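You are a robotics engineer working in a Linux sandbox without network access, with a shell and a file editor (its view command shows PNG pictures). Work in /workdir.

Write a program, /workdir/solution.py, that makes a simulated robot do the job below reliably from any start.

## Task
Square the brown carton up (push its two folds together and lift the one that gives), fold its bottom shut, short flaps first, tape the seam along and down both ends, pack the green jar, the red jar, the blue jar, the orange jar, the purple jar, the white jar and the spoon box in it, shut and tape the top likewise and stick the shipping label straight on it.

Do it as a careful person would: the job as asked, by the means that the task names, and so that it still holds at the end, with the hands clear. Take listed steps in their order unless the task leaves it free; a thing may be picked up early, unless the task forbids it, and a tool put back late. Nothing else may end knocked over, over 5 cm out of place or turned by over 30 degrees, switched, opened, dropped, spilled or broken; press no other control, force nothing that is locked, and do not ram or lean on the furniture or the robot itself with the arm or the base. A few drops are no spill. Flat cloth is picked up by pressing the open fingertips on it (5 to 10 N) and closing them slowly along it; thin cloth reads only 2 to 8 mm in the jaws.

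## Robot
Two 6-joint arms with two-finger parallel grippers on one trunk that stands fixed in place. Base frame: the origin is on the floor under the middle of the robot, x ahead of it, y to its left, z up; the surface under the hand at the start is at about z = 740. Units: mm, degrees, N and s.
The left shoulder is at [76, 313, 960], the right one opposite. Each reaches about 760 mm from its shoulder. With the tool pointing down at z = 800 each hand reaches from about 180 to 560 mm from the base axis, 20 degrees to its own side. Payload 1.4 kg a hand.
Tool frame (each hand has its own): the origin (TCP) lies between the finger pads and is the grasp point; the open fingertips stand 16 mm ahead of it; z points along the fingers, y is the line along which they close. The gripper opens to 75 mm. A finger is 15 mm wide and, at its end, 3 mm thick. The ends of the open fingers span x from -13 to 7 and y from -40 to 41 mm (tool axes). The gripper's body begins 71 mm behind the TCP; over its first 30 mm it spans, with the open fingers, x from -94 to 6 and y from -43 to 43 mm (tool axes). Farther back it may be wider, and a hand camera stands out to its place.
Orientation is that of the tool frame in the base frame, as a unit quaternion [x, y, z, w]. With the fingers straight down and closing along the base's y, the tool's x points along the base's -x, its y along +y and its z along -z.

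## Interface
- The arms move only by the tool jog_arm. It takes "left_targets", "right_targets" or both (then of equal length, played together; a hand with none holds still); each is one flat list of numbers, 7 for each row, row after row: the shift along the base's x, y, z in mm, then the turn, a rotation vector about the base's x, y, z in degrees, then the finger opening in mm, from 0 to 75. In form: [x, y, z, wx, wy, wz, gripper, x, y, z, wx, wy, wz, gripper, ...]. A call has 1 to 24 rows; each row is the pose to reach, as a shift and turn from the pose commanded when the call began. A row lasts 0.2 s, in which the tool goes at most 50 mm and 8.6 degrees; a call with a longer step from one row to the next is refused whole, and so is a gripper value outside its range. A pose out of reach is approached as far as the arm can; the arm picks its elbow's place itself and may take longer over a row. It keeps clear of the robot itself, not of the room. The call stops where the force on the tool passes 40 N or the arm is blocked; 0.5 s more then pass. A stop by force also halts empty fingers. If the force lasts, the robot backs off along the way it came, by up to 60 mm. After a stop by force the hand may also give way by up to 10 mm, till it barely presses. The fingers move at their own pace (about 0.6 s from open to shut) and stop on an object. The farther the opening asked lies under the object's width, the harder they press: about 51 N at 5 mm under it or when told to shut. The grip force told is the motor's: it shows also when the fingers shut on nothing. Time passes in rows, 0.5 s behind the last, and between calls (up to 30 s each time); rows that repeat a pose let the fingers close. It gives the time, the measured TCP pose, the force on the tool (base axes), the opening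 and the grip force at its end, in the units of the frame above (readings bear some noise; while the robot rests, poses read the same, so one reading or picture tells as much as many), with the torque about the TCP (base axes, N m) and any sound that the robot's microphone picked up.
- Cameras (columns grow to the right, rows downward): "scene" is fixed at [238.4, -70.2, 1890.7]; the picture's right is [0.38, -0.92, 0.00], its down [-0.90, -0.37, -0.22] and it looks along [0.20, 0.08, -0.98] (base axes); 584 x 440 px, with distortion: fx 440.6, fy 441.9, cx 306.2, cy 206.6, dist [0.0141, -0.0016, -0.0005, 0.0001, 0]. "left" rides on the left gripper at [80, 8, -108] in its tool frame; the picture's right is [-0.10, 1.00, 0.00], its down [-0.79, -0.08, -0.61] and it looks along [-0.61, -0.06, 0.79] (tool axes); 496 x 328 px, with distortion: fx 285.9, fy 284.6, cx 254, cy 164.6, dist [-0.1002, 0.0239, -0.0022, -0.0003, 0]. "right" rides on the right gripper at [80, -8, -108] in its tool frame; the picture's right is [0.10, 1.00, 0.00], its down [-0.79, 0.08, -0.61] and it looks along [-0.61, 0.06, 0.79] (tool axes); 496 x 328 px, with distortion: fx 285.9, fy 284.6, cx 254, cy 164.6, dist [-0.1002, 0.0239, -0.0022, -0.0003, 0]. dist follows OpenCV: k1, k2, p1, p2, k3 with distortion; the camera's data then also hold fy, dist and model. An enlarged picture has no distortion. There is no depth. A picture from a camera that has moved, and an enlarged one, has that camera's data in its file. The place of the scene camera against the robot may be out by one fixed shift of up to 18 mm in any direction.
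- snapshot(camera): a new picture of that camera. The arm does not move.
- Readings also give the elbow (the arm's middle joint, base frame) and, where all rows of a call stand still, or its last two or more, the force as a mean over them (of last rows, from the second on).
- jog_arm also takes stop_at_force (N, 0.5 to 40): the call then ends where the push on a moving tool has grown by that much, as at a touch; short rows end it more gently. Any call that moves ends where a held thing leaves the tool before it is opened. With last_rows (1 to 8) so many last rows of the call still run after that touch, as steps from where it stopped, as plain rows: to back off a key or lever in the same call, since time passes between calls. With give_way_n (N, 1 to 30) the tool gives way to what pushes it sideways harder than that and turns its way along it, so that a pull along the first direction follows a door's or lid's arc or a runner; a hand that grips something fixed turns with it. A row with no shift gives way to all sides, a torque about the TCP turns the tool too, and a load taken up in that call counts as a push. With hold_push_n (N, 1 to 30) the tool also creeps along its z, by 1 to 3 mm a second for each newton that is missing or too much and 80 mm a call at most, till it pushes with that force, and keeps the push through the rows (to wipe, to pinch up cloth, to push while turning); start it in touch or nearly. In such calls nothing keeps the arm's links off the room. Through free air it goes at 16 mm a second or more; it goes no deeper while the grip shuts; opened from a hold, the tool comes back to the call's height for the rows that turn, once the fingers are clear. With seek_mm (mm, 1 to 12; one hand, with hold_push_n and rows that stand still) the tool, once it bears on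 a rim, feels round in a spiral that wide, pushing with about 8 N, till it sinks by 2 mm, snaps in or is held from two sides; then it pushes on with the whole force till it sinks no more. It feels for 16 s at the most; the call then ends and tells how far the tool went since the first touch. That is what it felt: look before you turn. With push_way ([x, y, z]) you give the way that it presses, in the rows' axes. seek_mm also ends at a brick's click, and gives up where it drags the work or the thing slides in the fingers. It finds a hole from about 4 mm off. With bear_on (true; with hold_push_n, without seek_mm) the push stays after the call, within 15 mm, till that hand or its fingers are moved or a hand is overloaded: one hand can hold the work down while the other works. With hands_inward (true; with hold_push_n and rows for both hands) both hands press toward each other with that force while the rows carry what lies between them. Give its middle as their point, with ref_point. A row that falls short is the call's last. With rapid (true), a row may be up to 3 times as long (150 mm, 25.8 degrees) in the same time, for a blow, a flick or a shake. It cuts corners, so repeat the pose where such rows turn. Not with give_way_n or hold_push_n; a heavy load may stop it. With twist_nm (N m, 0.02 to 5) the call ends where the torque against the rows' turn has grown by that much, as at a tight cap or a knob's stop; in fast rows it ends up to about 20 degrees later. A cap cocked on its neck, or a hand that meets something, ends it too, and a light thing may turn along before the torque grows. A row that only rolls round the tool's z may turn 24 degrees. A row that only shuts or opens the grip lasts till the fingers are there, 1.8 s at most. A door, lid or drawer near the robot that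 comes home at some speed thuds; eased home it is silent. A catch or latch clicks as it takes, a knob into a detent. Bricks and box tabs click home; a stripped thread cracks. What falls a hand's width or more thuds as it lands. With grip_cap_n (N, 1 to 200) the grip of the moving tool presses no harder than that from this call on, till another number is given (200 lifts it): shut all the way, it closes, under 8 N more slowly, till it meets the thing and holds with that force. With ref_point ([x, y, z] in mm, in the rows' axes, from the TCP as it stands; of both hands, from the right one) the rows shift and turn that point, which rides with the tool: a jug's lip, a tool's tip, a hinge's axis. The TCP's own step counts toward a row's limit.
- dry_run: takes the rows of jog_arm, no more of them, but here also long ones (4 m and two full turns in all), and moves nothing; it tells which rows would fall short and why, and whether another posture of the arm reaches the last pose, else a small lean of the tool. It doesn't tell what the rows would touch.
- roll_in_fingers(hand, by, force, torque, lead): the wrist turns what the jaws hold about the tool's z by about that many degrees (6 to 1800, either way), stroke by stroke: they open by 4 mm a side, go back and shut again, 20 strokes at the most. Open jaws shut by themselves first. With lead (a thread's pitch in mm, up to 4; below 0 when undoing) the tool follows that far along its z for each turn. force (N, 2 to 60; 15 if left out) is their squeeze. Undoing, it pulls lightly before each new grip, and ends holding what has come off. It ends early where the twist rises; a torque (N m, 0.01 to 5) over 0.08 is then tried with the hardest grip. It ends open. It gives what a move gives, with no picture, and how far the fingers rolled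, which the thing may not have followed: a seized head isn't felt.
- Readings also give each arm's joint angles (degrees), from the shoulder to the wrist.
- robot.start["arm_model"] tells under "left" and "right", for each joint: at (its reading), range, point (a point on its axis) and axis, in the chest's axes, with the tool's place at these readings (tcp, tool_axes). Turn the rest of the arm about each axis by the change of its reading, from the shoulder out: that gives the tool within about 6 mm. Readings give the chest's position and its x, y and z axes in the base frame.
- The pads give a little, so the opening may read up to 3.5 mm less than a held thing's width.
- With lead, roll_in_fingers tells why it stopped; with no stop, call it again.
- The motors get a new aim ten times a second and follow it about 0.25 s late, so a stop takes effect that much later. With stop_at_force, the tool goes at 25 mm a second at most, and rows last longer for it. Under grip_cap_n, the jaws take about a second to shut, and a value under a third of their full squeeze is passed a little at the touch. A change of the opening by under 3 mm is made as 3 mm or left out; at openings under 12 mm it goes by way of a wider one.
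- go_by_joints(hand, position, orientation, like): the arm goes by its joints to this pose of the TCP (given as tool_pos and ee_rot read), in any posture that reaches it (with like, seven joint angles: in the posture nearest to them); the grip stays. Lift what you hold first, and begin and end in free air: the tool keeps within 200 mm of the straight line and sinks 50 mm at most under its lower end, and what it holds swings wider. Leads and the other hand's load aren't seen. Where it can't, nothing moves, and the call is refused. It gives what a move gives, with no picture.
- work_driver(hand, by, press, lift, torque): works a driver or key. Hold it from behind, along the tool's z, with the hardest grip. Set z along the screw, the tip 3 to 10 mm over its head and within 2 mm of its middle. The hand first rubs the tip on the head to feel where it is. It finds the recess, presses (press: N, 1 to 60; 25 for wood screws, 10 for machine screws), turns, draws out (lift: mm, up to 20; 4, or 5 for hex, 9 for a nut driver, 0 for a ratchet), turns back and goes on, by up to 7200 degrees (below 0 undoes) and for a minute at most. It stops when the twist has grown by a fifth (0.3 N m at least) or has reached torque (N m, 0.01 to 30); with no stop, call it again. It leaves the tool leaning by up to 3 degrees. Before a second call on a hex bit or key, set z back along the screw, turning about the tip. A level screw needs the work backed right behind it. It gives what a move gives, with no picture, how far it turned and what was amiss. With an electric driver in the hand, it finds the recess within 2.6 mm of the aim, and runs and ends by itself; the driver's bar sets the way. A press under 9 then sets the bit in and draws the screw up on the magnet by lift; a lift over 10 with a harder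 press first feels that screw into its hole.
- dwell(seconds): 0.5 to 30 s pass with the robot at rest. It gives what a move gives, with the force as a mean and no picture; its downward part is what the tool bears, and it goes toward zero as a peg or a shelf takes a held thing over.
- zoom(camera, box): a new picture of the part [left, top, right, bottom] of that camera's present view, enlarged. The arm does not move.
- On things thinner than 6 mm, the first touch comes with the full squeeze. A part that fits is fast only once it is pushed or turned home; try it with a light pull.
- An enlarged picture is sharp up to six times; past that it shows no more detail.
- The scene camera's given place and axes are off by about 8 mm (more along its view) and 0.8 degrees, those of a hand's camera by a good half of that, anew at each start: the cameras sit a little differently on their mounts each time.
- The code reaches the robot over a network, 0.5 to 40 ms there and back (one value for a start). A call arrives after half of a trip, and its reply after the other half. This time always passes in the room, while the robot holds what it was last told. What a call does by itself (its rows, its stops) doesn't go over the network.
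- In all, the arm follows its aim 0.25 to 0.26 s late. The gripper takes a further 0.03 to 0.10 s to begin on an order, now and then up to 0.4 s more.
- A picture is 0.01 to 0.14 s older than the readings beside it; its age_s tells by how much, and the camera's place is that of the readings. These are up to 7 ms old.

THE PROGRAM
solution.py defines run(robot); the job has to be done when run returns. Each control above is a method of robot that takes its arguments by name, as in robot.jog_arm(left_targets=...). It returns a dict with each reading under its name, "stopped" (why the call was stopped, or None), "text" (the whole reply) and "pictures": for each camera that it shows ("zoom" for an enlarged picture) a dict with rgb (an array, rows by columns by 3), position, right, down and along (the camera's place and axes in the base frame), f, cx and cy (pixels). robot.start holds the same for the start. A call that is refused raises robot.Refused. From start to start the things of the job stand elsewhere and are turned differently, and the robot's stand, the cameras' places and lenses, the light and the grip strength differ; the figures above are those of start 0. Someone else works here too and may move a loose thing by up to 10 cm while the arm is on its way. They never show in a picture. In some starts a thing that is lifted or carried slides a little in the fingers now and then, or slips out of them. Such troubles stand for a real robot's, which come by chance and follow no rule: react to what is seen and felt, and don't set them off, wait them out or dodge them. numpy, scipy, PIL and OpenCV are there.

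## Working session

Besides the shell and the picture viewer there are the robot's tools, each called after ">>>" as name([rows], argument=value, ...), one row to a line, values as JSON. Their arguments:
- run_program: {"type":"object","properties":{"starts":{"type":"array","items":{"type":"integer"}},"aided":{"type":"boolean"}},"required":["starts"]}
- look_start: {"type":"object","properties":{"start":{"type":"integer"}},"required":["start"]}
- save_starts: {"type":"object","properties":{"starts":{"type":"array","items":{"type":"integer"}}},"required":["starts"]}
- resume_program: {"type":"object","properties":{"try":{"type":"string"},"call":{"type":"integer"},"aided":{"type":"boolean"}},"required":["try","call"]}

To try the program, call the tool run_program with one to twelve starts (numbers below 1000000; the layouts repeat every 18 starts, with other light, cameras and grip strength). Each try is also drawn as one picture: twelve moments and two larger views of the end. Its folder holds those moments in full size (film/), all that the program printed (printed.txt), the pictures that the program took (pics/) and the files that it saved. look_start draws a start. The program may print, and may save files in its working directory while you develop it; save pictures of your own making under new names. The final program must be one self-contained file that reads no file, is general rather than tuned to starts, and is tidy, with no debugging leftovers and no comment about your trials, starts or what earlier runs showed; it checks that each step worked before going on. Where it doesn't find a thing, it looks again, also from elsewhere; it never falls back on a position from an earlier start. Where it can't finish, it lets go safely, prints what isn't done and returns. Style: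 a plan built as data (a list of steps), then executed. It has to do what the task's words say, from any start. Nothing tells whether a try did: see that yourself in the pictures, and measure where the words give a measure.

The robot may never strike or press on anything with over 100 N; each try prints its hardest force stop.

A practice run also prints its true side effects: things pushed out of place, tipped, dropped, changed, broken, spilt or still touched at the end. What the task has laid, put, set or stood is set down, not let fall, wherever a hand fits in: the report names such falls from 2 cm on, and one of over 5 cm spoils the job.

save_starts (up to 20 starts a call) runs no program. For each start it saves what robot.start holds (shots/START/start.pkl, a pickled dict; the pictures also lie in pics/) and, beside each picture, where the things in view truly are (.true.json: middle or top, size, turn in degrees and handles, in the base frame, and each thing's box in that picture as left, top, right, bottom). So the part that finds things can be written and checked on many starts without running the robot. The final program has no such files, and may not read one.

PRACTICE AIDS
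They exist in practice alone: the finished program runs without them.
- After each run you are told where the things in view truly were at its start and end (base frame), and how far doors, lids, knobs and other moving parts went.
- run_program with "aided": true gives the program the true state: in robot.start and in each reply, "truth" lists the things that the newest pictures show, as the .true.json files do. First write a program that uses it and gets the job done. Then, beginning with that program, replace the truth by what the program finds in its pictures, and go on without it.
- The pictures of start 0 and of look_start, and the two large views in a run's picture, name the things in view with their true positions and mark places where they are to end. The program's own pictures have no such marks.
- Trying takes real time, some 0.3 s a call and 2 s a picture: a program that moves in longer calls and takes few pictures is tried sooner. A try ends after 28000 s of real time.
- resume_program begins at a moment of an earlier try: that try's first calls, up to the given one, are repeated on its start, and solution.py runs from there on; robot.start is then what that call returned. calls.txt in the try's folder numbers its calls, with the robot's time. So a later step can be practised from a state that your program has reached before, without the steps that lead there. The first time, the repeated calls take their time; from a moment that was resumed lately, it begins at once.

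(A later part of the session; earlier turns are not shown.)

```bash
cd /workdir; cat src/m_fold.py
```

```text
# ---------------------------------------------------------------------------------------------
# Squaring, turning and folding the carton
# ---------------------------------------------------------------------------------------------

# Stages of squaring: opening angle, squeezing force, slide to the right, lift of the left fold.
SQUEEZE = ((2, 0, 0, 0), (2, 19, 0, 0), (8, 19, 0, 0), (16, 17, 0, 0), (30, 13, 0, 0), (40, 9, 0, 4),
           (50, 7, 0, 14), (60, 5.5, 0, 26), (70, 4.5, 60, 28), (80, 4, 130, 28), (90, 3.5, 130, 16),
           (100, 3, 130, 5))
CAGE = 34
PRESS_SPOTS = (-100, -85, -70, -57, -33, -17, 0, 17, 33, 57, 70, 85, 100)


def inset(x):
    """How far the edge of the flat sleeve stands back at this place: the flaps are narrower."""
    return CARD * (np.abs(x) > LONG_WALL / 2)


def cage_point(angle, lean):
    """Where the lower fingertip goes: on the fold at first, later with the corner between the jaws."""
    share = np.clip((angle - 30) / 40, 0, 1)
    rise = 0.7 + share * (CARD - CAGE * sin(lean) - 0.7)
    steep = np.maximum(angle, 70)
    return right_fold(angle) + vec(0, -share * (CARD + rise * cos(steep)) / sin(steep), rise)


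Squaring = namedtuple('Squaring', 'left left_contact right over rest')
CAGE_CONTACT = vec(-3, -CAGE / 2, TIP)


def plan_square(cell):
    """Ways for both hands to open the sleeve from where it stands and to over-fold it."""
    angle, _, slide, lift = np.array(SQUEEZE, float).T
    base, angle = cell.sleeve, np.maximum(angle, cell.opened)
    slide = slide * np.clip(at(inv(cell.flat), place(base))[1] / slide[-1] + 1, 0, 1)
    bases = base @ shift(0, -slide - LONG / 2, 0) @ rot(X, atan2(lift, LONG)) @ shift(0, LONG / 2, 0)
    rest, early = base @ shift(0, -slide[-1], 0), np.clip((60 - angle) / 30, 0, 1)

    c = choices(x=PRESS_SPOTS, lean=(24, 30), late=(36, 48), out=(0, 14), spin=(0, 25, 50))
    lean = c.lean + (c.late - c.lean) * np.clip((angle - 55) / 35, 0, 1)
    attitude = rot(X, -lean) @ rot(Y, -c.out) @ rot(Z, c.spin) @ DOWN
    tip_corners = vec(np.array([-5, -5, 6, 6]), np.array([-3, 3, -3, 3]), TIP)
    tips = along(attitude[:, :1], tip_corners)
    lead = np.exp(-tips[..., 1:2]) / np.exp(-tips[..., 1:2]).sum(1, keepdims=True)
    contact = (lead * tip_corners).sum(1, keepdims=True)
    height = np.maximum(2.8, 0.7 + along(attitude[:, :1], contact)[..., 2] - tips[..., 2].min(1, keepdims=True))
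    lefts = shift(at(bases, vec(c.x, LONG / 2 - inset(c.x) * early, height)) - place(base)) @ base
    lefts = cell.options('left', lefts @ attitude @ shift(-contact), 0, np.abs(c.x + 10) / 150 + (height - 2.8) / 3,
                         without=['carton'], touched=sleeve_solids(bases, angle))
    if not lefts:
        return -np.inf, None
    left, left_x = lefts[0], c.x[lefts[0].number, 0]

    c = choices(x=PRESS_SPOTS, lean=(16, 22), out=(0, 8, 16))
    attitude = rot(X, c.lean) @ rot(Y, -c.out) @ DOWN @ shift(-CAGE_CONTACT)
    rights = bases @ shift(cage_point(angle, c.lean) + vec(c.x, inset(c.x) * early, 0)) @ attitude
    overs = rest @ shift(cage_point(vec(100, 110, 120, 128, OVERFOLD), c.lean) + vec(c.x, 0, 0)) @ attitude
    joint, free = cell.room('right', rights, CAGE, without=['carton'])
    joint = np.minimum(joint, joint_room(cell.arms['right'].joints_for(overs)).min(-1))
    cost = np.abs(c.x - left_x) / 150 + np.abs(c.x + 10) / 300 + c.out / 100
    score, n = top(zip(merit(joint, free) - cost.ravel(), itertools.count()))
    return weakest(left.merit, score), Squaring(left.way, contact[left.number, 0], rights[n], overs[n], rest)


def square_up(cell):
    """Opens the flat sleeve, carries it clear of the goods and over-folds it so that it stays square."""
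    left, right, base = cell.arms['left'], cell.arms['right'], cell.sleeve
    ways = best(plan_square(cell))
    left.contact, right.contact = ways.left_contact, CAGE_CONTACT
    line = unit(at(ways.left, left.contact) - at(ways.right, right.contact)) * np.array(SQUEEZE)[:, 1:2]
    flat = cell.opened < 15

    def stand(away, up=(0, 0)):
        return {'left': Aim(shift(along(base, away * Y) + up[0] * Z) @ ways.left[0], 0),
                'right': Aim(shift(along(base, -away * Y) + up[1] * Z) @ ways.right[0], CAGE)}

    def squeeze(*stages, up=(0, 0)):
        cell.move(speed=14, hold=1,
                  left=[Aim(shift(up[0] * Z) @ ways.left[k], 0, -line[k]) for k in stages],
                  right=[Aim(shift(up[1] * Z) @ ways.right[k], CAGE, line[k]) for k in stages])
        cell.st(f'squeezed{stages}'); cell.ang()  #dbg
        return norm(at(left.pose, left.contact) - at(right.pose, right.contact))

    for hand, aim in stand(6 if flat else 20, (70, 70)).items():
        cell.travel(hand, aim.pose, aim.opening)
    for up in ((0, 0), (-0.5, -1.5), (0, 1.5), (1.5, 0), (1.5, 3), (0, -3)):
        cell.move(speed=18, hold=1, **stand(6 if flat else 20, up))
        cell.move(hold=1, **stand(-1.5, up))
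        if not flat:
            break
        if 'FAKE' in globals(): break  #dbg
        if squeeze(1, up=up) - squeeze(2, 3, 4, up=up) > 5:
            break
        squeeze(3, 2, 1, 0, up=up)
    else:
        raise Trouble('the sleeve did not open')
    cell.set_sleeve(base, 30)
    for stages in ((5, 6, 7), (8, 9), (10, 11)):
        squeeze(*stages)
    cell.set_sleeve(ways.rest, 90)
    cell.move(hold=1, right=Aim(None, CAGE, line[-1] - 3 * Z))
    cell.move(left=[Aim(shift(along(base, step)) @ ways.left[-1]) for step in ((0, 25, 30), (0, 100, 130))])
    cell.move(speed=14, right=[Aim(pose, CAGE, -Z) for pose in ways.over[1:]])
    cell.press('right', -Z, 7)
    cell.call('dwell', seconds=4)
    cell.st('over'); cell.ang()  #dbg
    cell.move(speed=14, right=[Aim(shift(0, 0, 3) @ pose) for pose in (*ways.over[-2::-1], ways.right[-2])]
              + [Aim(shift(along(base, (0, -25, 45))) @ ways.right[-2])])
    left.contact = right.contact = TIP * Z
    cell.go_home(*HANDS)


def carry_way(cell, goal):
    """The poses of a carried box, and of the frame in which the hands pinch it.

    A box that is tipped over is set on its edge and pivots the last part between the fingertips.
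    A packed one is too heavy for them and slides.
    """
    start, above, below = cell.box, extent(cell.upper), extent(cell.lower)
    outline = box_outline(above, below)
    tipping = wrap(atan2(*goal[2, 1:3]) - atan2(*start[2, 1:3]))
    pinch = shift(0, 0, (above - below) / 7 if abs(tipping) > 45 else (5 if cell.packed else 25) * start[2, 2])
    balance = atan2((goal @ pinch)[2, 3] - TABLE, (start @ pinch)[2, 3] - TABLE)
    pivots = tipping / 90 * (68 - balance) * np.linspace(1, 0, 4)
    landing = goal @ rot(X, -pivots)
    edge = outline[carried(landing[0], outline)[:, 2].argmin(), :3]
    landing = shift(at(goal, edge) - at(landing, edge)) @ landing
    flight = blend(start, landing[0], np.linspace(0, 1, 5))
    flight = shift(0, 0, TABLE + (0 if cell.packed else 18) - carried(flight, outline)[..., 2].min(-1)) @ flight
    boxes = np.array([start, *flight, *landing])
    return boxes, boxes @ pinch @ rot(X, np.r_[np.zeros(6), pivots - pivots[0]])


def hug_end(hand, way):
    """Which end wall of the box is this hand's: +1 or -1 along its x."""
    return 1 if (along(way[3], X) @ Y > 0) == (hand == 'left') else -1


def hug_options(cell, hand, boxes, pinches):
    """Ways for the edge of a hand's shut fingertips to press on its end wall all along a carry."""
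    end = hug_end(hand, boxes)
    c = choices(spin=range(0, 360, 10), tilt=(-56, -46, -32, 32, 46, 56))
    grasp = (shift(end * (LONG / 2 + CARD), 0, 0) @ rot(Y, -90 * end) @ rot(Z, c.spin) @ rot(X, c.tilt)
             @ shift(-1, -3 * np.sign(c.tilt), -TIP))
    off = shift(18 * end, 0, 0)
    poses = np.array([pinches[0] @ off, *pinches, pinches[-1] @ off]) @ grasp
    return cell.options(hand, poses, 0, without=['carton'],
                        touched=box_solids(np.array([boxes[0], *boxes, boxes[-1]]), cell.upper, cell.lower))


def plan_carry(cell, goal):
    """The merit of a carry, and the box's way with the best pair of grips."""
    boxes, pinches = carry_way(cell, goal)
    swept = carried(boxes, box_outline(extent(cell.upper), extent(cell.lower)))
    room = gap(swept, cell.solids('table', 'carton'))
    if (room[2:] < min(8, room[0] - 2)).any():
        return -np.inf, None
    score, grips = cell.pair(*(hug_options(cell, hand, boxes, pinches) for hand in HANDS))
    return score - max(0, 1 - room[2:].min() / 25), (boxes, grips)


def carry(cell, goal):
    """Takes the box between the fingertips of both hands to another pose on the table."""
    way, grips = best(plan_carry(cell, goal))
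    print('carry', I(place(goal)), I(heading(goal)), [grips[h].merit.round(2) for h in HANDS])  #dbg
    for hand in HANDS:
        cell.travel(hand, grips[hand].way[0], 0)
    squeeze = 9 if cell.packed else 7
    aims = {hand: [Aim(pose, 0, -squeeze * hug_end(hand, way) * along(box, X))
                   for pose, box in zip(grips[hand].way[1:], way)] for hand in HANDS}
    cell.move(speed=12, **{hand: [Aim(aims[hand][0].pose), aims[hand][0]] for hand in HANDS})
    for part in (slice(1, 3), slice(3, 6), slice(6, None)):
        cell.move(speed=18, hold=1, **{hand: aims[hand][part] for hand in HANDS})
        cell.st('carried'); cell.snap('scene'); cell.ang()  #dbg
    cell.move(speed=15, **{hand: [Aim(pose) for pose in grips[hand].way[-2:]] for hand in HANDS})
    cell.set_box(goal)
    cell.go_home(*HANDS)


def flap_ways(box, side, angles, offset=0, face=1, opening=0, radius=48, stances=None):
    """Ways for a fingertip to push one flap through these angles, and their costs; each begins off the flap.

    It pushes on the outer face (`face` 1) or the inner one (-1). Open fingers straddle the wall.
    """
    flaps = rot(X, -np.array([angles[0], *angles], float))
    c = stances or choices(spin=range(0, 360, 180 if opening else 30), lean=range(-30, 46, 15),
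                           tilt=range(-45, 46, 15), yaw=(0,))
    finger = vec(1, np.where(c.spin < 180, 1, -1), 1)
    edges = finger * (FINGER_EDGES + opening / 2 * Y)
    edges = edges if opening else np.concatenate([edges, edges * vec(1, -1, 1)], 1)
    skin = -CARD * (face > 0)
    poses = (shift(at(flaps, vec(offset, skin, radius))) @ rot(Z, c.yaw) @ rot(X, face * c.lean) @ rot(Y, c.tilt)
             @ rot(Z, c.spin) @ DOWN @ shift(-finger * vec(1, opening / 2, TIP)))
    local = at((inv(flaps) @ poses)[:, :, None], edges[:, None])
    sunk = np.where(local[..., 2] < FLAP, face * (local[..., 1] - skin), 0).max(-1)
    back = sunk + 16 * (np.arange(len(flaps)) == 0)
    cost = norm(vec(c.lean, c.tilt, c.yaw)).ravel() / 300 + sunk.max(-1) / 60
    return hinge(box, side) @ shift(-face * back[..., None] * along(flaps, Y)) @ poses, cost


def flap_options(cell, hand, poses, opening, cost, moving, own):
    """The feasible ones of such ways, with the flaps `moving` by them, the hand's `own` among these."""
    solids = box_solids(cell.box, [moving.get(side, angle) for side, angle in enumerate(cell.upper)])[:8]
    return cell.options(hand, poses, opening, cost, without=['carton'], pushed=[solids[side] for side in own],
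                        touched=[solid for side, solid in enumerate(solids) if side not in own])


def sides_by_hand(box, sides):
    """Which of two opposite flaps each hand takes."""
    left_first = place(hinge(box, sides[0]))[1] > place(hinge(box, sides[1]))[1]
    return dict(zip(HANDS, sides if left_first else sides[::-1]))


Fold = namedtuple('Fold', 'pair angles rest face opening radius')
OVERFOLD_SHORT = Fold(SHORT_FLAPS, (0, 15, 30, 50, 70, 90, 110, 130, 145, 160), 88, 1, 62, 46)
SHUT_LONG = Fold(LONG_FLAPS, (0, 8, 16, 25, 38, 52, 64, 77, 90), 51, 1, 0, 62)
SPREAD_SHORT = Fold(SHORT_FLAPS, (0, -15, -35, -55, -75, -95), -50, -1, 0, 55)
RAISE_SHORT = Fold(SHORT_FLAPS, (-54, -35, -15, 5, 22, 40), 6, 1, 0, 55)


def plan_flaps(cell, fold):
    """Ways for both hands to push two opposite flaps at once, in line with each other."""
    moving, plans = {side: np.array([fold.angles[0], *fold.angles]) for side in fold.pair}, []
    for offset in (0, -35, 35):
        options = {}
        for hand, side in sides_by_hand(cell.box, fold.pair).items():
            poses, cost = flap_ways(cell.box, side, fold.angles, offset if side < 2 else -offset,
                                    fold.face, fold.opening, fold.radius)
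            options[hand] = flap_options(cell, hand, poses, fold.opening, cost, moving, [side])
        score, ways = cell.pair(**options)
        plans.append((score - abs(offset) / 300, ways))
        if score > GOOD:
            break
    return top(plans)


def flap_aims(cell, side, poses, angles):
    """The aims that take a flap through these angles; a crease resists evenly once it yields."""
    angles, rest, crease = np.array(angles, float), cell.upper[side], hinge(cell.box, side)
    radius = norm(at(inv(crease) @ poses[-1], TIP * Z)[1:])
    bent = np.clip((angles - rest) / (13 + abs(rest) / 2), -1, 1)
    pushes = CREASE_TORQUE * (LONG if side in LONG_FLAPS else SHORT) / radius * bent
    pushes[-1] += 4 * (side in LONG_FLAPS)
    normals = along(crease @ rot(X, -angles), Y)
    return [Aim(pose, None, push * normal) for pose, push, normal in zip(poses, pushes, normals)]


def push_flaps(cell, fold):
    """Both hands push two opposite flaps and let them spring back; tells how far each hand stayed short.

    A flap that is well ahead of the other goes first and is held down, to keep the box in place.
    """
    sides, ways = sides_by_hand(cell.box, fold.pair), best(plan_flaps(cell, fold))
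    print('flaps', [ways[h].merit.round(2) for h in HANDS])  #dbg
    for hand in HANDS:
        cell.travel(hand, ways[hand].way[0], fold.opening)
    aims = {hand: flap_aims(cell, sides[hand], ways[hand].way[1:], fold.angles) for hand in HANDS}
    for hand in HANDS:
        if cell.upper[sides[hand]] > cell.upper[sides[OTHER[hand]]] + 30:
            cell.move(speed=14, **{hand: [*aims.pop(hand), Aim(None, None, -10 * Z)]})
            cell.st('anchor'); cell.snap('scene'); cell.ang()  #dbg
    cell.move(speed=12, hold=6, **aims)
    cell.st('pushed'); cell.snap('scene'); cell.ang()  #dbg
    short = [norm(at(cell.arms[hand].pose - ways[hand].way[-1], TIP * Z)) for hand in HANDS]
    back = [k + 1 for k, angle in enumerate(fold.angles) if fold.face * (angle - fold.rest) > -15][::-1]
    cell.move(speed=14, **{hand: [*map(Aim, ways[hand].way[back]), Aim(shift(0, 0, 60) @ ways[hand].way[back[-1]])]
                           for hand in HANDS})
    cell.set_box(upper=[fold.rest if side in fold.pair else angle for side, angle in enumerate(cell.upper)])
    cell.go_home(*HANDS)
    return short


# One hand can hold both short flaps: its fingertips on the far one, the roots of its fingers on the
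# near one. Stages of getting there: way from the near crease, height, and the hand's lean.
BRIDGING, BRIDGE_SPAN = ((110, 3, 30), (160, 3, 30), (162, -6, 42)), 118
FOLDING_SHORT, FOLDING_LONG = (15, 40, 65, 85, 96), SHUT_LONG.angles
TRAPPED = 6


def plan_tuck(cell):
    """Ways for one hand to bridge the short flaps, and for the other to help and then fold a long flap."""
    sides, plans = sides_by_hand(cell.box, SHORT_FLAPS), []
    angles = (cell.upper[0], *FOLDING_SHORT)
    folding = np.array([angles[0], *angles] + [97] * len(BRIDGING))
    way, height, lean = np.array(BRIDGING, float).T
    for hand, long in itertools.product(HANDS, LONG_FLAPS):
        helper, crease = OTHER[hand], hinge(cell.box, sides[hand])
        toward = np.sign(at(inv(crease), place(hinge(cell.box, long)))[0])
        c = choices(spin=(270,), lean=lean[:1], tilt=(0,), yaw=toward * np.array((-4, 0, 6, 12)))
        offset = -25 * toward - BRIDGE_SPAN * sin(c.yaw)
        poses, cost = flap_ways(cell.box, sides[hand], angles, offset, radius=55, stances=c)
        bridge = (crease @ shift(offset, way, CARD + height) @ rot(Z, c.yaw) @ rot(X, lean) @ rot(Z, c.spin)
                  @ DOWN @ shift(5, 0, -TIP))
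        moving = {side: folding for side in SHORT_FLAPS}
        bridges = flap_options(cell, hand, np.concatenate([poses, bridge], 1), 0, cost, moving, SHORT_FLAPS)
        poses, cost = flap_ways(cell.box, sides[helper], angles, -32 * toward, radius=45)
        holds = flap_options(cell, helper, poses[:, np.minimum(range(len(folding)), len(angles))], 0, cost,
                             moving, [sides[helper]])
        score, ways = cell.pair(**{hand: bridges, helper: holds})
        if ways:
            moving = {0: 90, 2: 90, long: np.array([0, *FOLDING_LONG])}
            poses, cost = flap_ways(cell.box, long, FOLDING_LONG, radius=64)
            still = cell.arms[hand].balls(ways[hand].way[-1], 0)
            apart = gap_between(arm_balls(helper, poses[:, :TRAPPED + 1:2], 0), still).min(-1)
            cost = cost + np.where(apart > 4, np.maximum(0, 1 - apart / 25), np.inf)
            plans += [(weakest(score, push.merit), (hand, long, ways, push))
                      for push in flap_options(cell, helper, poses, 0, cost, moving, [long])[:1]]
    return top(plans)


def tuck_flaps(cell):
    """Folds the short flaps over the goods and traps them under one long flap."""
    bridger, long, ways, push = best(plan_tuck(cell))
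    helper, angles = OTHER[bridger], (cell.upper[0], *FOLDING_SHORT)
    print('tuck', bridger, long, [w.merit.round(2) for w in (*ways.values(), push)])  #dbg
    for hand in HANDS:
        cell.travel(hand, ways[hand].way[0], 0)
    cell.move(speed=12, hold=1, **{hand: flap_aims(cell, side, ways[hand].way[1:], angles)
                                   for hand, side in sides_by_hand(cell.box, SHORT_FLAPS).items()})
    cell.st(); cell.snap('scene'); cell.ang()  #dbg
    cell.move(speed=12, hold=1, **{bridger: [Aim(pose, 0, -force * Z)
                                            for pose, force in zip(ways[bridger].way[-3:], (1, 1, 5))]})
    cell.st(); cell.snap('scene'); cell.ang()  #dbg
    cell.set_box(upper=(90, 0, 90, 0))
    cell.move(speed=14, **{helper: [Aim(None), Aim(shift(0, 0, 50) @ ways[helper].way[-1])]})
    cell.travel(helper, push.way[0])
    cell.st(); cell.snap('scene'); cell.ang()  #dbg
    aims = flap_aims(cell, long, push.way[1:], FOLDING_LONG)
    cell.move(speed=10, hold=1, **{helper: aims[:TRAPPED]})
    cell.st(); cell.snap('scene'); cell.ang()  #dbg
    cell.move(speed=14, **{bridger: [Aim(None), Aim(shift(0, 0, 100) @ ways[bridger].way[-1])]})
    cell.go_home(bridger)
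    cell.move(speed=10, hold=6, **{helper: aims[TRAPPED:]})
    cell.st(); cell.snap('scene'); cell.ang()  #dbg
    cell.move(speed=14, **{helper: [*map(Aim, push.way[:TRAPPED - 2:-1]), Aim(shift(0, 0, 60) @ push.way[TRAPPED])]})
    cell.set_box(upper=[90 if side in SHORT_FLAPS else 51 * (side == long) for side in range(4)])
    cell.go_home(helper)
```

```bash
cd /workdir; cat src/n_tape.py src/o_pack.py src/p_label.py
```

```text
# ---------------------------------------------------------------------------------------------
# The tape gun. Its frame lies in the middle of the handle, x toward the roller, and z is up
# while it lies on the table.
# ---------------------------------------------------------------------------------------------

GUN_LEVEL, HANDLE_WIDTH = 29, 22
ROLLER, ROLLER_RADIUS = vec(235, -32, 0), 12.5
GUN_BALLS = np.array([(x, 0, 0, 17) for x in (-42, -15, 15, 45)]
                     + [(128.7 + 34 * cos(a), 28.3 + 34 * sin(a), z, 21) for a in range(0, 360, 45) for z in (-9, 9)]
                     + [(x, y, z, 10) for x, y in ((80, -15), (150, -22), (195, -25), (222, -15), (235, -32))
                        for z in (-19, 17)])
TAPE_DOWN, ROLLER_PUSH = 52, 7.5


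def gun_solids(gun):
    return [block(gun, (-58, -11, -GUN_LEVEL), (75, 11, 18)), drum(gun @ shift(128.7, 28.3, -GUN_LEVEL), 54, 60),
            block(gun, (150, -45, -GUN_LEVEL), (248, 10, 26))]


def gun_grasp(turned, lean, reach=30):
    """The tool's pose on the handle; `turned` puts the hand's camera on the roller's side."""
    return shift(reach, 0, -19) @ rot(Y, -np.asarray(lean)) @ rot(Z, 180 * turned) @ DOWN @ shift(0, 0, -TIP)


TAPE_GRASP, TURN_GRASP = gun_grasp(1, 20), gun_grasp(0, 0)


def gun_load(grasp):
    return Load('gun', grasp, 4.6, at(inv(grasp), (120, 12, 0)), carried(inv(grasp), GUN_BALLS))


def tape_way(seam):
    """Gun poses for a strip up one end, along the seam and down the other end, and the way it presses.

    `seam` lies on the middle of the shut flaps, x in the direction of travel.
    """
    end, r = LONG / 2 + CARD, ROLLER_RADIUS
    stations = [(-end - 25, -TAPE_DOWN, 180, 92), (-end, -TAPE_DOWN, 180, 92), (-end, -7, 180, 90),
                (-end, -7, 150, 90), (7 - end, 0, 120, 90), (7 - end, 0, 90, 90), (-55, 0, 90, 90),
                (-5, 0, 90, 88), (40, 0, 90, 68), (82, 0, 90, 50), (end - 7, 0, 90, 46), (end - 7, 0, 60, 44),
                (end, -7, 30, 42), (end, -7, 0, 40), (end, -TAPE_DOWN, 0, 40), (end + 8, -TAPE_DOWN, 0, 66),
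                (end + 35, -TAPE_DOWN + 10, 0, 66)]
    s, up, facing, raised = np.array(stations, float).T
    normal = vec(cos(facing), 0, sin(facing))
    guns = shift(vec(s, 0, up) + r * normal) @ rot(Y, 180 - raised) @ rot(X, -90) @ shift(-ROLLER)
    return seam @ guns, -along(seam, normal)


def gun_lifts(grasps):
    """Ways down onto the handle for these tool poses."""
    return shift(0, 0, vec(70, 35, 0)) @ grasps


def gun_access(cell, gun, grasp):
    """The merit of taking or laying the gun at this pose with this grasp."""
    room = gap(carried(gun, GUN_BALLS), cell.solids('table', 'gun'))
    joint, free = cell.room('right', gun_lifts(gun @ grasp)[None], 50, without=['gun'])
    return float(merit(joint[0], min(free[0], 2 * room)))


def plan_gun_turn(cell):
    """Where to lay the gun so that the hand can take it both ways round."""
    c = choices(turn=range(30, 100, 10), x=range(-90, 91, 30), y=range(-120, 61, 20))
    spots = cell.gun_home @ shift(c.x, c.y, 0) @ rot(Z, c.turn)
    room = gap(carried(spots[:, 0], GUN_BALLS), cell.solids('table', 'gun'))
    overhang = np.maximum(0, 50 - cell.inside_table(at(spots[:, 0], (128.7, 28.3, 0))))
    cost = 1 - np.clip(room / 30, 0, 1) + overhang / 20 + (np.hypot(c.x, c.y + 120) / 500 + c.turn / 400).ravel()
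    ways = np.concatenate([gun_lifts(spots @ grasp) for grasp in (TURN_GRASP, TAPE_GRASP)], 1)
    return top((option.merit, spots[option.number, 0]) for option in
               cell.options('right', ways, 50, np.where(room > 8, cost, np.inf), without=['gun']))


def take_gun(cell, grasp):
    arm = cell.arms['right']
    cell.travel('right', gun_lifts(cell.gun @ grasp)[0], 50)
    found = gun_search(cell)([take_view(cell, 'right')], cell.gun, 0)
    print('gun check', found.sure, I(place(found.pose) - place(cell.gun)))  #dbg
    expect(found.sure and norm(place(found.pose) - place(cell.gun)) < 10, 'the tape gun is no longer where it was')
    above, _, down = gun_lifts(cell.gun @ grasp)
    cell.move(speed=15, hold=1, right=Aim(down))
    expect(abs(cell.grip('right', 0) - HANDLE_WIDTH) < 5, 'the hand missed the tape gun')
    del cell.things['gun']
    arm.load = gun_load(grasp)
    cell.move(speed=12, right=[Aim(down), Aim(above)])


def lay_gun(cell, gun):
    arm = cell.arms['right']
    above, _, down = gun_lifts(gun @ arm.load.grasp)
    cell.travel('right', above)
    cell.move(speed=10, right=[Aim(shift(0, 0, 8) @ down), Aim(down)])
    arm.load = NO_LOAD
    cell.move(hold=1, right=Aim(down))
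    cell.grip('right', 50)
    cell.move(speed=20, right=Aim(above))
    cell.set_gun(gun)


def lid(box):
    """The frame in the middle of the shut upper flaps, x along the seam toward the left hand."""
    return box @ rot(Z, 90 * sides_by_hand(box, SHORT_FLAPS)['left']) @ shift(0, 0, LONG_WALL / 2 + CARD)


def lid_solid(seam):
    return block(seam, (-LONG / 2 - CARD, -SHORT / 2 - CARD, -LONG_WALL), (LONG / 2 + CARD, SHORT / 2 + CARD, 0))


# Fingertips coming down on the lid: their heights and, where each takes one of the long flaps,
# their opening and the force that the flaps need.
DESCENT, SPREAD, FLAP_SPRINGS = vec(75, 38, 25, 12, 0), vec(66, 66, 54, 46, 42), vec(0, 0, 4, 8, 11)


def press_options(cell, hand, seam, spots, opening, others):
    """Ways for fingertips to come down on one of these spots of the lid, clear of the balls `others`."""
    shut = not np.any(opening)
    c = choices(spot=range(len(spots)), spin=range(0, 360, 30 if shut else 180), lean=range(-60, 61, 15),
                tilt=range(-60, 61, 20) if shut else (0,))
    x, y = np.array(spots, float)[c.spot.astype(int)].transpose(2, 0, 1)
    poses = seam @ shift(x, y, DESCENT) @ rot(X, c.tilt) @ rot(Y, c.lean) @ rot(Z, c.spin) @ DOWN @ shift(-1, 0, -TIP)
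    nearest = spatial.cKDTree(others[..., :3].reshape(-1, 3))
    balls = arm_balls(hand, poses[:, ::4], np.max(opening))
    apart, which = nearest.query(balls[..., :3], 4)
    apart = (apart - others[..., 3].ravel()[which] - balls[..., 3:]).min((1, 2, 3))
    cost = np.hypot(c.lean, c.tilt).ravel() / 150 + np.where(apart > 10, np.maximum(0, 0.9 - apart / 35), np.inf)
    return cell.options(hand, poses, opening, cost, without=['carton'], touched=[lid_solid(seam)])


def bear_down(cell, hand, option, force, springs=(0, 0, 0, 0, 0)):
    """Comes down on the lid, which resists with the forces `springs` on the way, and stays there pressing."""
    cell.travel(hand, option.way[0], option.opening[0])
    aims = [Aim(pose, opening, -spring * Z) for pose, opening, spring in zip(option.way, option.opening, springs)]
    cell.move(speed=10, **{hand: [*aims, Aim(None, None, -0.8 * force * Z)]})
    cell.press(hand, -Z, force, most=8)
    cell.st('borne', [hand])  #dbg
    expect(norm(at(cell.arms[hand].pose - option.way[-1], TIP * Z)) < 18, f'the {hand} hand slid off the lid')


def let_up(cell, hand, sideways=0 * Z):
    pose = cell.arms[hand].aim
    cell.move(speed=12, **{hand: [Aim(None), Aim(shift(0, 0, 12) @ pose), Aim(shift(sideways + 60 * Z) @ pose)]})


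# The left hand holds the flaps shut up to this station, and the box still from that one on.
TACKED, CROSSED = 7, 9


def plan_tape(cell):
    """The merit of taping the box where it stands, and the left hand's two holds."""
    arm, seam = cell.arms['right'], lid(cell.box)
    guns, _ = tape_way(seam)
    poses = guns @ TAPE_GRASP
    balls = np.concatenate([arm_balls('right', poses, HANDLE_WIDTH), carried(guns, GUN_BALLS)], -2)
    joints = arm.joints_for(poses)
    score = merit(joint_room(joints).min(), min(gap(balls, cell.solids('carton', 'gun')).min(),
                                                arm.trunk_room(joints).min()))
    if np.isfinite(score):
        first = press_options(cell, 'left', seam, [(72, 0), (86, 0)], SPREAD, balls[:TACKED + 1])
        second = press_options(cell, 'left', seam, [(x, -55) for x in (-40, 20, 80)], 0, balls[CROSSED:])
        if first and second:
            return weakest(score, first[0].merit, second[0].merit), (first[0], second[0])
    return -np.inf, None


def tape(cell):
    """Runs a strip over the seam with the gun in the right hand, while the left holds the flaps down."""
    arm, seam = cell.arms['right'], lid(cell.box)
    first, second = best(plan_tape(cell))
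    print('tape', [o.merit.round(2) for o in (first, second)])  #dbg
    guns, presses = tape_way(seam)
    onward = np.cross(presses, along(seam, Y))
    forces = [0 * Z, *(ROLLER_PUSH * presses + 1.5 * onward)[1:-2], 4 * presses[-2], 0 * Z]
    aims = [Aim(gun @ TAPE_GRASP, None, force) for gun, force in zip(guns, forces)]
    bear_down(cell, 'left', first, 19, FLAP_SPRINGS)
    cell.snap('scene'); cell.ang()  #dbg
    cell.set_box(upper=SHUT)
    cell.travel('right', shift(0, 0, 40) @ aims[0].pose)
    arm.contact = at(inv(TAPE_GRASP), ROLLER)
    cell.move(speed=12, hold=1, right=[aims[0], Aim(aims[1].pose)])
    cell.move(speed=8, hold=4, right=aims[1])
    tape_rep(cell, seam, 1)  #dbg
    cell.move(speed=7, hold=1, right=aims[2:TACKED + 1])
    tape_rep(cell, seam, TACKED)  #dbg
    let_up(cell, 'left', along(seam, 40 * X))
    cell.go_home('left')
    cell.move(speed=9, hold=1, right=aims[TACKED + 1:CROSSED + 1])
    tape_rep(cell, seam, CROSSED)  #dbg
    bear_down(cell, 'left', second, 16)
    cell.move(speed=8, hold=1, right=aims[CROSSED + 1:-2])
    tape_rep(cell, seam, 'down')  #dbg
    cell.move(speed=8, hold=1, right=aims[-2:])
    tape_rep(cell, seam, 'cut')  #dbg
    arm.contact = TIP * Z
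    let_up(cell, 'left')
    cell.go_home('left')
    cell.move(speed=15, right=Aim(shift(0, 0, 110) @ arm.aim))


# ---------------------------------------------------------------------------------------------
# Packing. An item's frame lies in the middle of its foot.
# ---------------------------------------------------------------------------------------------

SPOON_BOX = 'spoon box'
ITEMS = ('green jar', 'red jar', 'blue jar', 'orange jar', 'purple jar', 'white jar', SPOON_BOX)
JAR_RADIUS, JAR_HEIGHT, SPOON_SIZE = 24, 56, vec(115, 34, 32)
FLOOR, WORK = -SHORT_WALL / 2, vec(410, -20, TABLE)
# Where each item is lowered into the box and where it is slid to, x toward the left hand.
PATTERN = (((60, 10), (85, 27)), ((45, -20), (85, -27)), ((10, 15), (37.5, 27)), ((-3, -20), (37.5, -27)),
           ((-36, 15), (-10.5, 27)), ((-50, -20), (-10.5, -27)), ((-80, 0), (-67, 0)))


def item_solids(name, pose):
    if name == SPOON_BOX:
        return [block(pose, SPOON_SIZE * vec(-0.5, -0.5, 0), SPOON_SIZE * vec(0.5, 0.5, 1))]
    return [drum(pose, JAR_RADIUS, JAR_HEIGHT)]


def item_balls(name):
    if name == SPOON_BOX:
        return vec(np.linspace(-42, 42, 5), 0, 17, 17)
    return vec(0, 0, vec(24, 36), 24)


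def item_width(name):
    return SPOON_SIZE[1] if name == SPOON_BOX else 2 * JAR_RADIUS


Hold = namedtuple('Hold', 'lean offset depth')


def item_grasp(name, hold, tilt=0):
    """The tool's pose on an item: leaning, off its middle, the pads this deep under its top."""
    height = SPOON_SIZE[2] if name == SPOON_BOX else JAR_HEIGHT
    return (shift(-hold.offset, 0, height - hold.depth) @ rot(X, tilt) @ rot(Y, -hold.lean) @ DOWN
            @ shift(0, 0, 8 - TIP))


def packing_holds(name):
    if name == SPOON_BOX:
        return [Hold(lean, offset, 6) for lean in (-8, 0, 10, 20) for offset in (20, 32, 44)]
    return [Hold(lean, 0, 10) for lean in (-16, -8, 0, 8, 16, 24)]


def moving_holds(name):
    if name == SPOON_BOX:
        return [Hold(lean, offset, 13) for lean in (0, 15, -15, 30, 45) for offset in (0, -35, 35)]
    return [Hold(lean, 0, 18 - lean / 6) for lean in (0, 15, -15, 30, 42, 52, 58, 63)]


def item_spins(name):
    return range(0, 360, 180 if name == SPOON_BOX else 15)


def table_options(cell, hand, name, pose, hold, taking=True):
    """Ways down to an item's place on the table, and back up. The jaws straighten a skew spoon box."""
    slack = (0, -12, 12, -25, 25) if name == SPOON_BOX and taking else (0,)
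    c = choices(spin=item_spins(name), opening=(75, item_width(name) + 14), slant=(0, 0.6), skew=slack,
                tilt=slack if hold.depth > 10 else (0,))
    away = unit((place(pose) - place(cell.things['carton'][0].pose)) * (X + Y))
    lifts = shift(vec(85, 45, 15, 0)[:, None] * (Z + c.slant[..., None] * away))
    offset = shift(-hold.offset, 0, 0)
    poses = lifts @ pose @ rot(Z, c.spin) @ offset @ rot(Z, c.skew) @ inv(offset) @ item_grasp(name, hold, c.tilt)
    own = gap(carried(lifts[:, :2] @ pose, item_balls(name)), cell.solids('table', name)).min(-1)
    cost = (75 - c.opening) / 60 * (1 + np.abs(c.skew)) + (np.abs(c.skew) + np.abs(c.tilt)) / 40 + c.slant / 4
    return cell.options(hand, poses, c.opening, np.where(own > 0, cost.ravel(), np.inf), without=[name])


def floor(box):
    """The frame in the middle of the box's floor, x toward the left hand."""
    return box @ rot(Z, 90 * sides_by_hand(box, SHORT_FLAPS)['left']) @ shift(0, 0, FLOOR)


def packed_pose(box, name):
    return floor(box) @ shift(*PATTERN[ITEMS.index(name)][1], 0) @ rot(Z, 90)


def pack_options(cell, hand, name, hold):
    """Ways to lower an item into the box and slide it to its place, nudging its neighbours along."""
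    c = choices(spin=item_spins(name), tilt=(0, -8, 8) if name == SPOON_BOX else (0,), back=(0, -8, 12))
    start, end = PATTERN[ITEMS.index(name)]
    entry = -60 * SIDE[hand]
    stops = np.array([(entry, 0, 175), (start[0], start[1] / 2, 100), (*start, 42), (*end, 5),
                      (*end, 3 * (name == SPOON_BOX)), (*end, 30), (end[0], 0, 90), (entry, 0, 150)])
    stops = stops - c.back[..., None] * np.isin(range(8), (1, 2))[:, None] * X
    grasp = item_grasp(name, hold, c.tilt)
    poses = floor(cell.box) @ shift(stops) @ rot(Z, 90 + c.spin) @ grasp
    packed = ITEMS[:ITEMS.index(name)]
    inside = [solid for other in packed for solid in item_solids(other, packed_pose(cell.box, other))]
    around = cell.solids('table', name, *packed)
    fingers, own = carried(poses, finger_balls(item_width(name))), carried(poses @ inv(grasp), item_balls(name))
    free = np.min([gap(carried(poses, HAND_BODY), around + inside).min(-1), gap(fingers, around).min(-1) + 5,
                   gap(fingers[:, 2], inside) + 3, gap(own[:, 2], around + inside)], 0)
    nudge = np.maximum(0, -gap(fingers[:, 4], inside))
    merits = merit(joint_room(cell.arms[hand].joints_for(poses)).min(-1), 2 * free) - nudge / 20
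    merits = merits - np.ravel(np.abs(c.tilt) + np.abs(c.back)) / 100
    return [Option(merits[n], n, poses[n], 0) for n in np.argsort(-merits)[:1] if np.isfinite(merits[n])]


def take_item(cell, hand, name, hold, option):
    """Picks an item up, after a last look at it from just above."""
    arm, way = cell.arms[hand], option.way
    cell.travel(hand, way[0], option.opening[0])
    if hold.lean < 35:
        found = item_search(cell, name)([take_view(cell, hand)], cell.items[name], 12)
        off = place(found.pose) - place(cell.items[name])
        print('item check', found.sure, off)  #dbg
        expect(found.sure and norm(off) < 8, f'the {name} is no longer where it was')
        way = shift(off / 2) @ way
    cell.move(speed=15, hold=1, **{hand: map(Aim, way[1:])})
    width = cell.grip(hand, 0)
    cell.st('gripped', [hand])  #dbg
    expect(abs(width - item_width(name)) < 6, f'the hand missed the {name}')
    del cell.things[name]
    grasp = inv(cell.items[name]) @ option.way[-1]
    arm.load = Load(name, grasp, 1.2, 0 * Z, carried(inv(grasp), item_balls(name)))
    cell.move(speed=15, **{hand: map(Aim, way[-2::-1])})


def leave_item(cell, hand, hold, way_in, opening, way_out):
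    arm, name = cell.arms[hand], cell.arms[hand].load.name
    cell.travel(hand, way_in[0])
    cell.move(speed=18, hold=1, **{hand: map(Aim, way_in[1:-2])})
    cell.st('down', [hand])  #dbg
    cell.move(speed=8, hold=1, **{hand: map(Aim, way_in[-2:])})
    cell.st('slid', [hand])  #dbg
    expect(abs(arm.width - item_width(name)) < 6, f'the {name} slipped out of the hand')
    arm.load = NO_LOAD
    cell.grip(hand, opening)
    cell.set_item(name, way_in[-1] @ inv(item_grasp(name, hold)))
    cell.move(speed=15, **{hand: map(Aim, way_out)})


def bare_spots(cell, name):
    """Places of the table for an item, away from the work and near the left hand, the best first."""
    c = choices(x=range(180, 660, 25), y=range(-300, 600, 25), yaw=range(0, 180, 45 if name == SPOON_BOX else 180))
    spots = on_table(c.x, c.y, c.yaw)[:, 0]
    room = gap(carried(spots, item_balls(name)), cell.solids('table', name))
    costs = (np.abs(norm((place(spots) - BASE['left'])[:, :2]) - 340) / 120 - np.minimum(room, 60) / 25
             + np.maximum(0, 330 - norm(place(spots) - WORK)) / 70)
    usable = (room > 20) & (cell.inside_table(place(spots)) > 15)
    return spots[usable][np.argsort(costs[usable])]


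def move_item(cell, name, suits):
    """Sets an item down on a bare place of the table whose pose `suits`."""
    takes = [(options[0].merit - abs(hold.lean) / 150, hand, hold, options[0])
             for hand in HANDS for hold in moving_holds(name)
             if (options := table_options(cell, hand, name, cell.items[name], hold))]
    expect(takes, f'the {name} is out of reach')
    takes = sorted(takes, key=lambda take: -take[0])[:3]
    spots, plans = bare_spots(cell, name), []
    while len(spots) and len(plans) < 3 and top(plans)[0] < GOOD:
        score, plan = top((weakest(score, puts[0].merit), (hand, hold, take, puts[0])) for score, hand, hold, take in takes
                          if (puts := table_options(cell, hand, name, spots[0], hold, taking=False)))
        if plan and suits(spots[0]):
            plans.append((score, plan))
        spots = spots[norm(place(spots) - place(spots[0])) + np.abs(heading(spots) - heading(spots[0])) > 40]
    hand, hold, take, put = best(*plans)
    print('move', name, hand, hold, take.merit.round(2), put.merit.round(2), I(place(put.way[-1])))  #dbg
    take_item(cell, hand, name, hold, take)
    leave_item(cell, hand, hold, put.way, put.opening[0], put.way[-2::-1])
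    cell.go_home(hand)
    find_item(cell, name)


def packing_ways(cell, name):
    """The best few ways into the box for an item: hand, hold and option."""
    puts = [(hand, hold, options[0]) for hand in HANDS for hold in packing_holds(name)
            if (options := pack_options(cell, hand, name, hold))]
    return sorted(puts, key=lambda put: -put[2].merit)[:6]


def plan_pick(cell, name, pose, puts):
    """The best way to take an item from this pose so that it can go in by one of the ways `puts`."""
    return top((weakest(put.merit, takes[0].merit), (hand, hold, takes[0], put)) for hand, hold, put in puts
               if (takes := table_options(cell, hand, name, pose, hold)))


def pack_item(cell, name):
    """Puts an item in its place in the box, first setting it nearer if need be."""
    puts = packing_ways(cell, name)
    expect(puts, f'there is no room in the carton for the {name}')
    wanted = min(FAIR, puts[0][2].merit - 0.3)
    if plan_pick(cell, name, cell.items[name], puts)[0] < wanted:
        move_item(cell, name, lambda pose: plan_pick(cell, name, pose, puts)[0] > wanted)
    hand, hold, take, put = best(plan_pick(cell, name, cell.items[name], puts))
    print('pack', name, hand, hold, take.merit.round(2), put.merit.round(2))  #dbg
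    take_item(cell, hand, name, hold, take)
    leave_item(cell, hand, hold, put.way[:5], item_width(name) + 5, put.way[5:])
    cell.packed.append(name)
    del cell.things[name]
    cell.go_home(hand)


# ---------------------------------------------------------------------------------------------
# The label. Its frame lies in its middle, x along it from the free end toward the feeder.
# ---------------------------------------------------------------------------------------------

LABEL_LONG, LABEL_WIDE, LABEL_FREE, LABEL_LEVEL = 114, 76, 28, 75


def feeder_solids(label):
    return [block(label, (-33, -60, -LABEL_LEVEL), (85, 60, -1))]


def label_solid(label):
    return block(label, (-LABEL_LONG / 2, -LABEL_WIDE / 2, 0), (LABEL_LONG / 2, LABEL_WIDE / 2, 0.2))


def label_pinches():
    """Tool poses that pinch the label's free end, in a frame on the line where that end bends."""
    c = choices(y=(-20, 0, 20), swing=range(-60, 61, 15), dip=(20, 30, 40), roll=(-90, 90))
    pinches = (rot(Y, c.dip) @ shift(-16, c.y, 0) @ rot(Z, c.swing) @ rot(Y, -90) @ rot(Z, c.roll)
               @ DOWN @ shift(0, 0, -TIP))
    return pinches, (c.dip / 60 + np.abs(c.swing) / 200).ravel() - 0.6


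def label_goals(box):
    """Places for the label: on one long flap, its long side along the seam."""
    return [lid(box) @ rot(Z, turn) @ shift(0, y, 0) for turn in (0, 180) for y in (-33, 33)]


def wipe_options(cell, hand, goal, start, end):
    """Ways to stroke along the label with shut fingertips that trail behind the hand."""
    c = choices(spin=range(0, 360, 30), lean=(5, 20, 35, 50), tilt=range(-45, 46, 15))
    stops = shift(vec(start, start, start, end, end), 0, vec(50, 15, 0, 0, 50))
    poses = (goal @ stops @ rot(X, c.tilt) @ rot(Y, np.sign(end - start) * c.lean) @ rot(Z, c.spin)
             @ DOWN @ shift(-1, 0, -TIP))
    return cell.options(hand, poses, 0, np.hypot(c.lean - 25, c.tilt) / 200, without=['carton'],
                        touched=[lid_solid(lid(cell.box))])


def plan_label(cell):
    """The right hand's ways to the label and onto the box, and the left hand's hold on it."""
    pinches, cost = label_pinches()
    takes = cell.label @ shift(LABEL_FREE - LABEL_LONG / 2, 0, 2) @ pinches
    level = shift(0, 0, place(cell.label)[2] - at(takes, TIP * Z)[..., 2]) @ takes
    takes = np.concatenate([shift(along(cell.label, -35 * X)) @ level, level, takes], 1)
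    taking = merit(*cell.room('right', takes, 26, without=['feeder'], touched=cell.things['feeder']))
    hanging, heights = LABEL_LONG - LABEL_FREE, vec(80, 55, 36, 18, 2)
    rolling = shift(LABEL_LONG / 2 - np.sqrt(hanging ** 2 - np.minimum(heights, 55) ** 2), 0, heights)
    rolling = np.array([*rolling, shift(-28, 0, 4) @ rolling[-1], shift(-60, 0, 50) @ rolling[-1]])
    plans = []
    for goal in label_goals(cell.box):
        lays = cell.options('right', goal @ rolling @ pinches, 10, cost + np.maximum(0, 2 - taking),
                            without=['carton'], touched=[lid_solid(lid(cell.box))])
        wipes = wipe_options(cell, 'right', goal, -5, -LABEL_LONG / 2 - 5)
        for lay in lays[:8:2]:
            busy = arm_balls('right', lay.way[4:], 10)
            holds = press_options(cell, 'left', goal, [(45, -15), (45, 15)], 0, busy)[:10]
            score, ways = cell.pair([hold._replace(way=hold.way[-1:], opening=0, number=n)
                                     for n, hold in enumerate(holds)], wipes)
            if ways:
                plans.append((weakest(lay.merit, score),
                              (takes[lay.number], lay, ways['right'], holds[ways['left'].number])))
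    return top(plans)


def stick_label(cell):
    """Peels the label off its feeder, rolls it onto the lid from its far end and strokes it down."""
    arm = cell.arms['right']
    take, lay, wipe, hold = best(plan_label(cell))
    print('label', lay.merit, wipe.merit, hold.merit)  #dbg
    cell.travel('right', take[0], 26)
    cell.move(speed=10, hold=1, right=map(Aim, take[1:]))
    cell.grip('right', 0)
    cell.move(speed=10, right=[Aim(shift(along(cell.label, step)) @ take[-1]) for step in ((-5, 0, 12), (-30, 0, 100))])
    drooping = cell.label @ shift(LABEL_FREE - LABEL_LONG / 2, 0, 2) @ rot(Y, 40)
    arm.load = Load('label', None, 0, 0 * Z, carried(inv(take[-1]) @ drooping, vec(vec(20, 55, 90).repeat(2), [-28, 28] * 3, 0, 15)))
    cell.travel('right', lay.way[0])
    label_rep(cell, 'over')  #dbg
    arm.load = NO_LOAD
    cell.move(speed=7, hold=1, right=map(Aim, lay.way[1:5]))
    label_rep(cell, 'laid')  #dbg
    bear_down(cell, 'left', hold, 12)
    cell.grip('right', 8)
    cell.move(speed=7, right=map(Aim, lay.way[5:]))
    label_rep(cell, 'out')  #dbg
    cell.travel('right', wipe.way[0], 0)
    cell.move(speed=8, right=[Aim(pose, 0, -force * Z) for pose, force in zip(wipe.way, (0, 0, 4, 4, 0))])
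    label_rep(cell, 'wiped')  #dbg
    cell.go_home('right')
    let_up(cell, 'left')
    cell.go_home('left')
```

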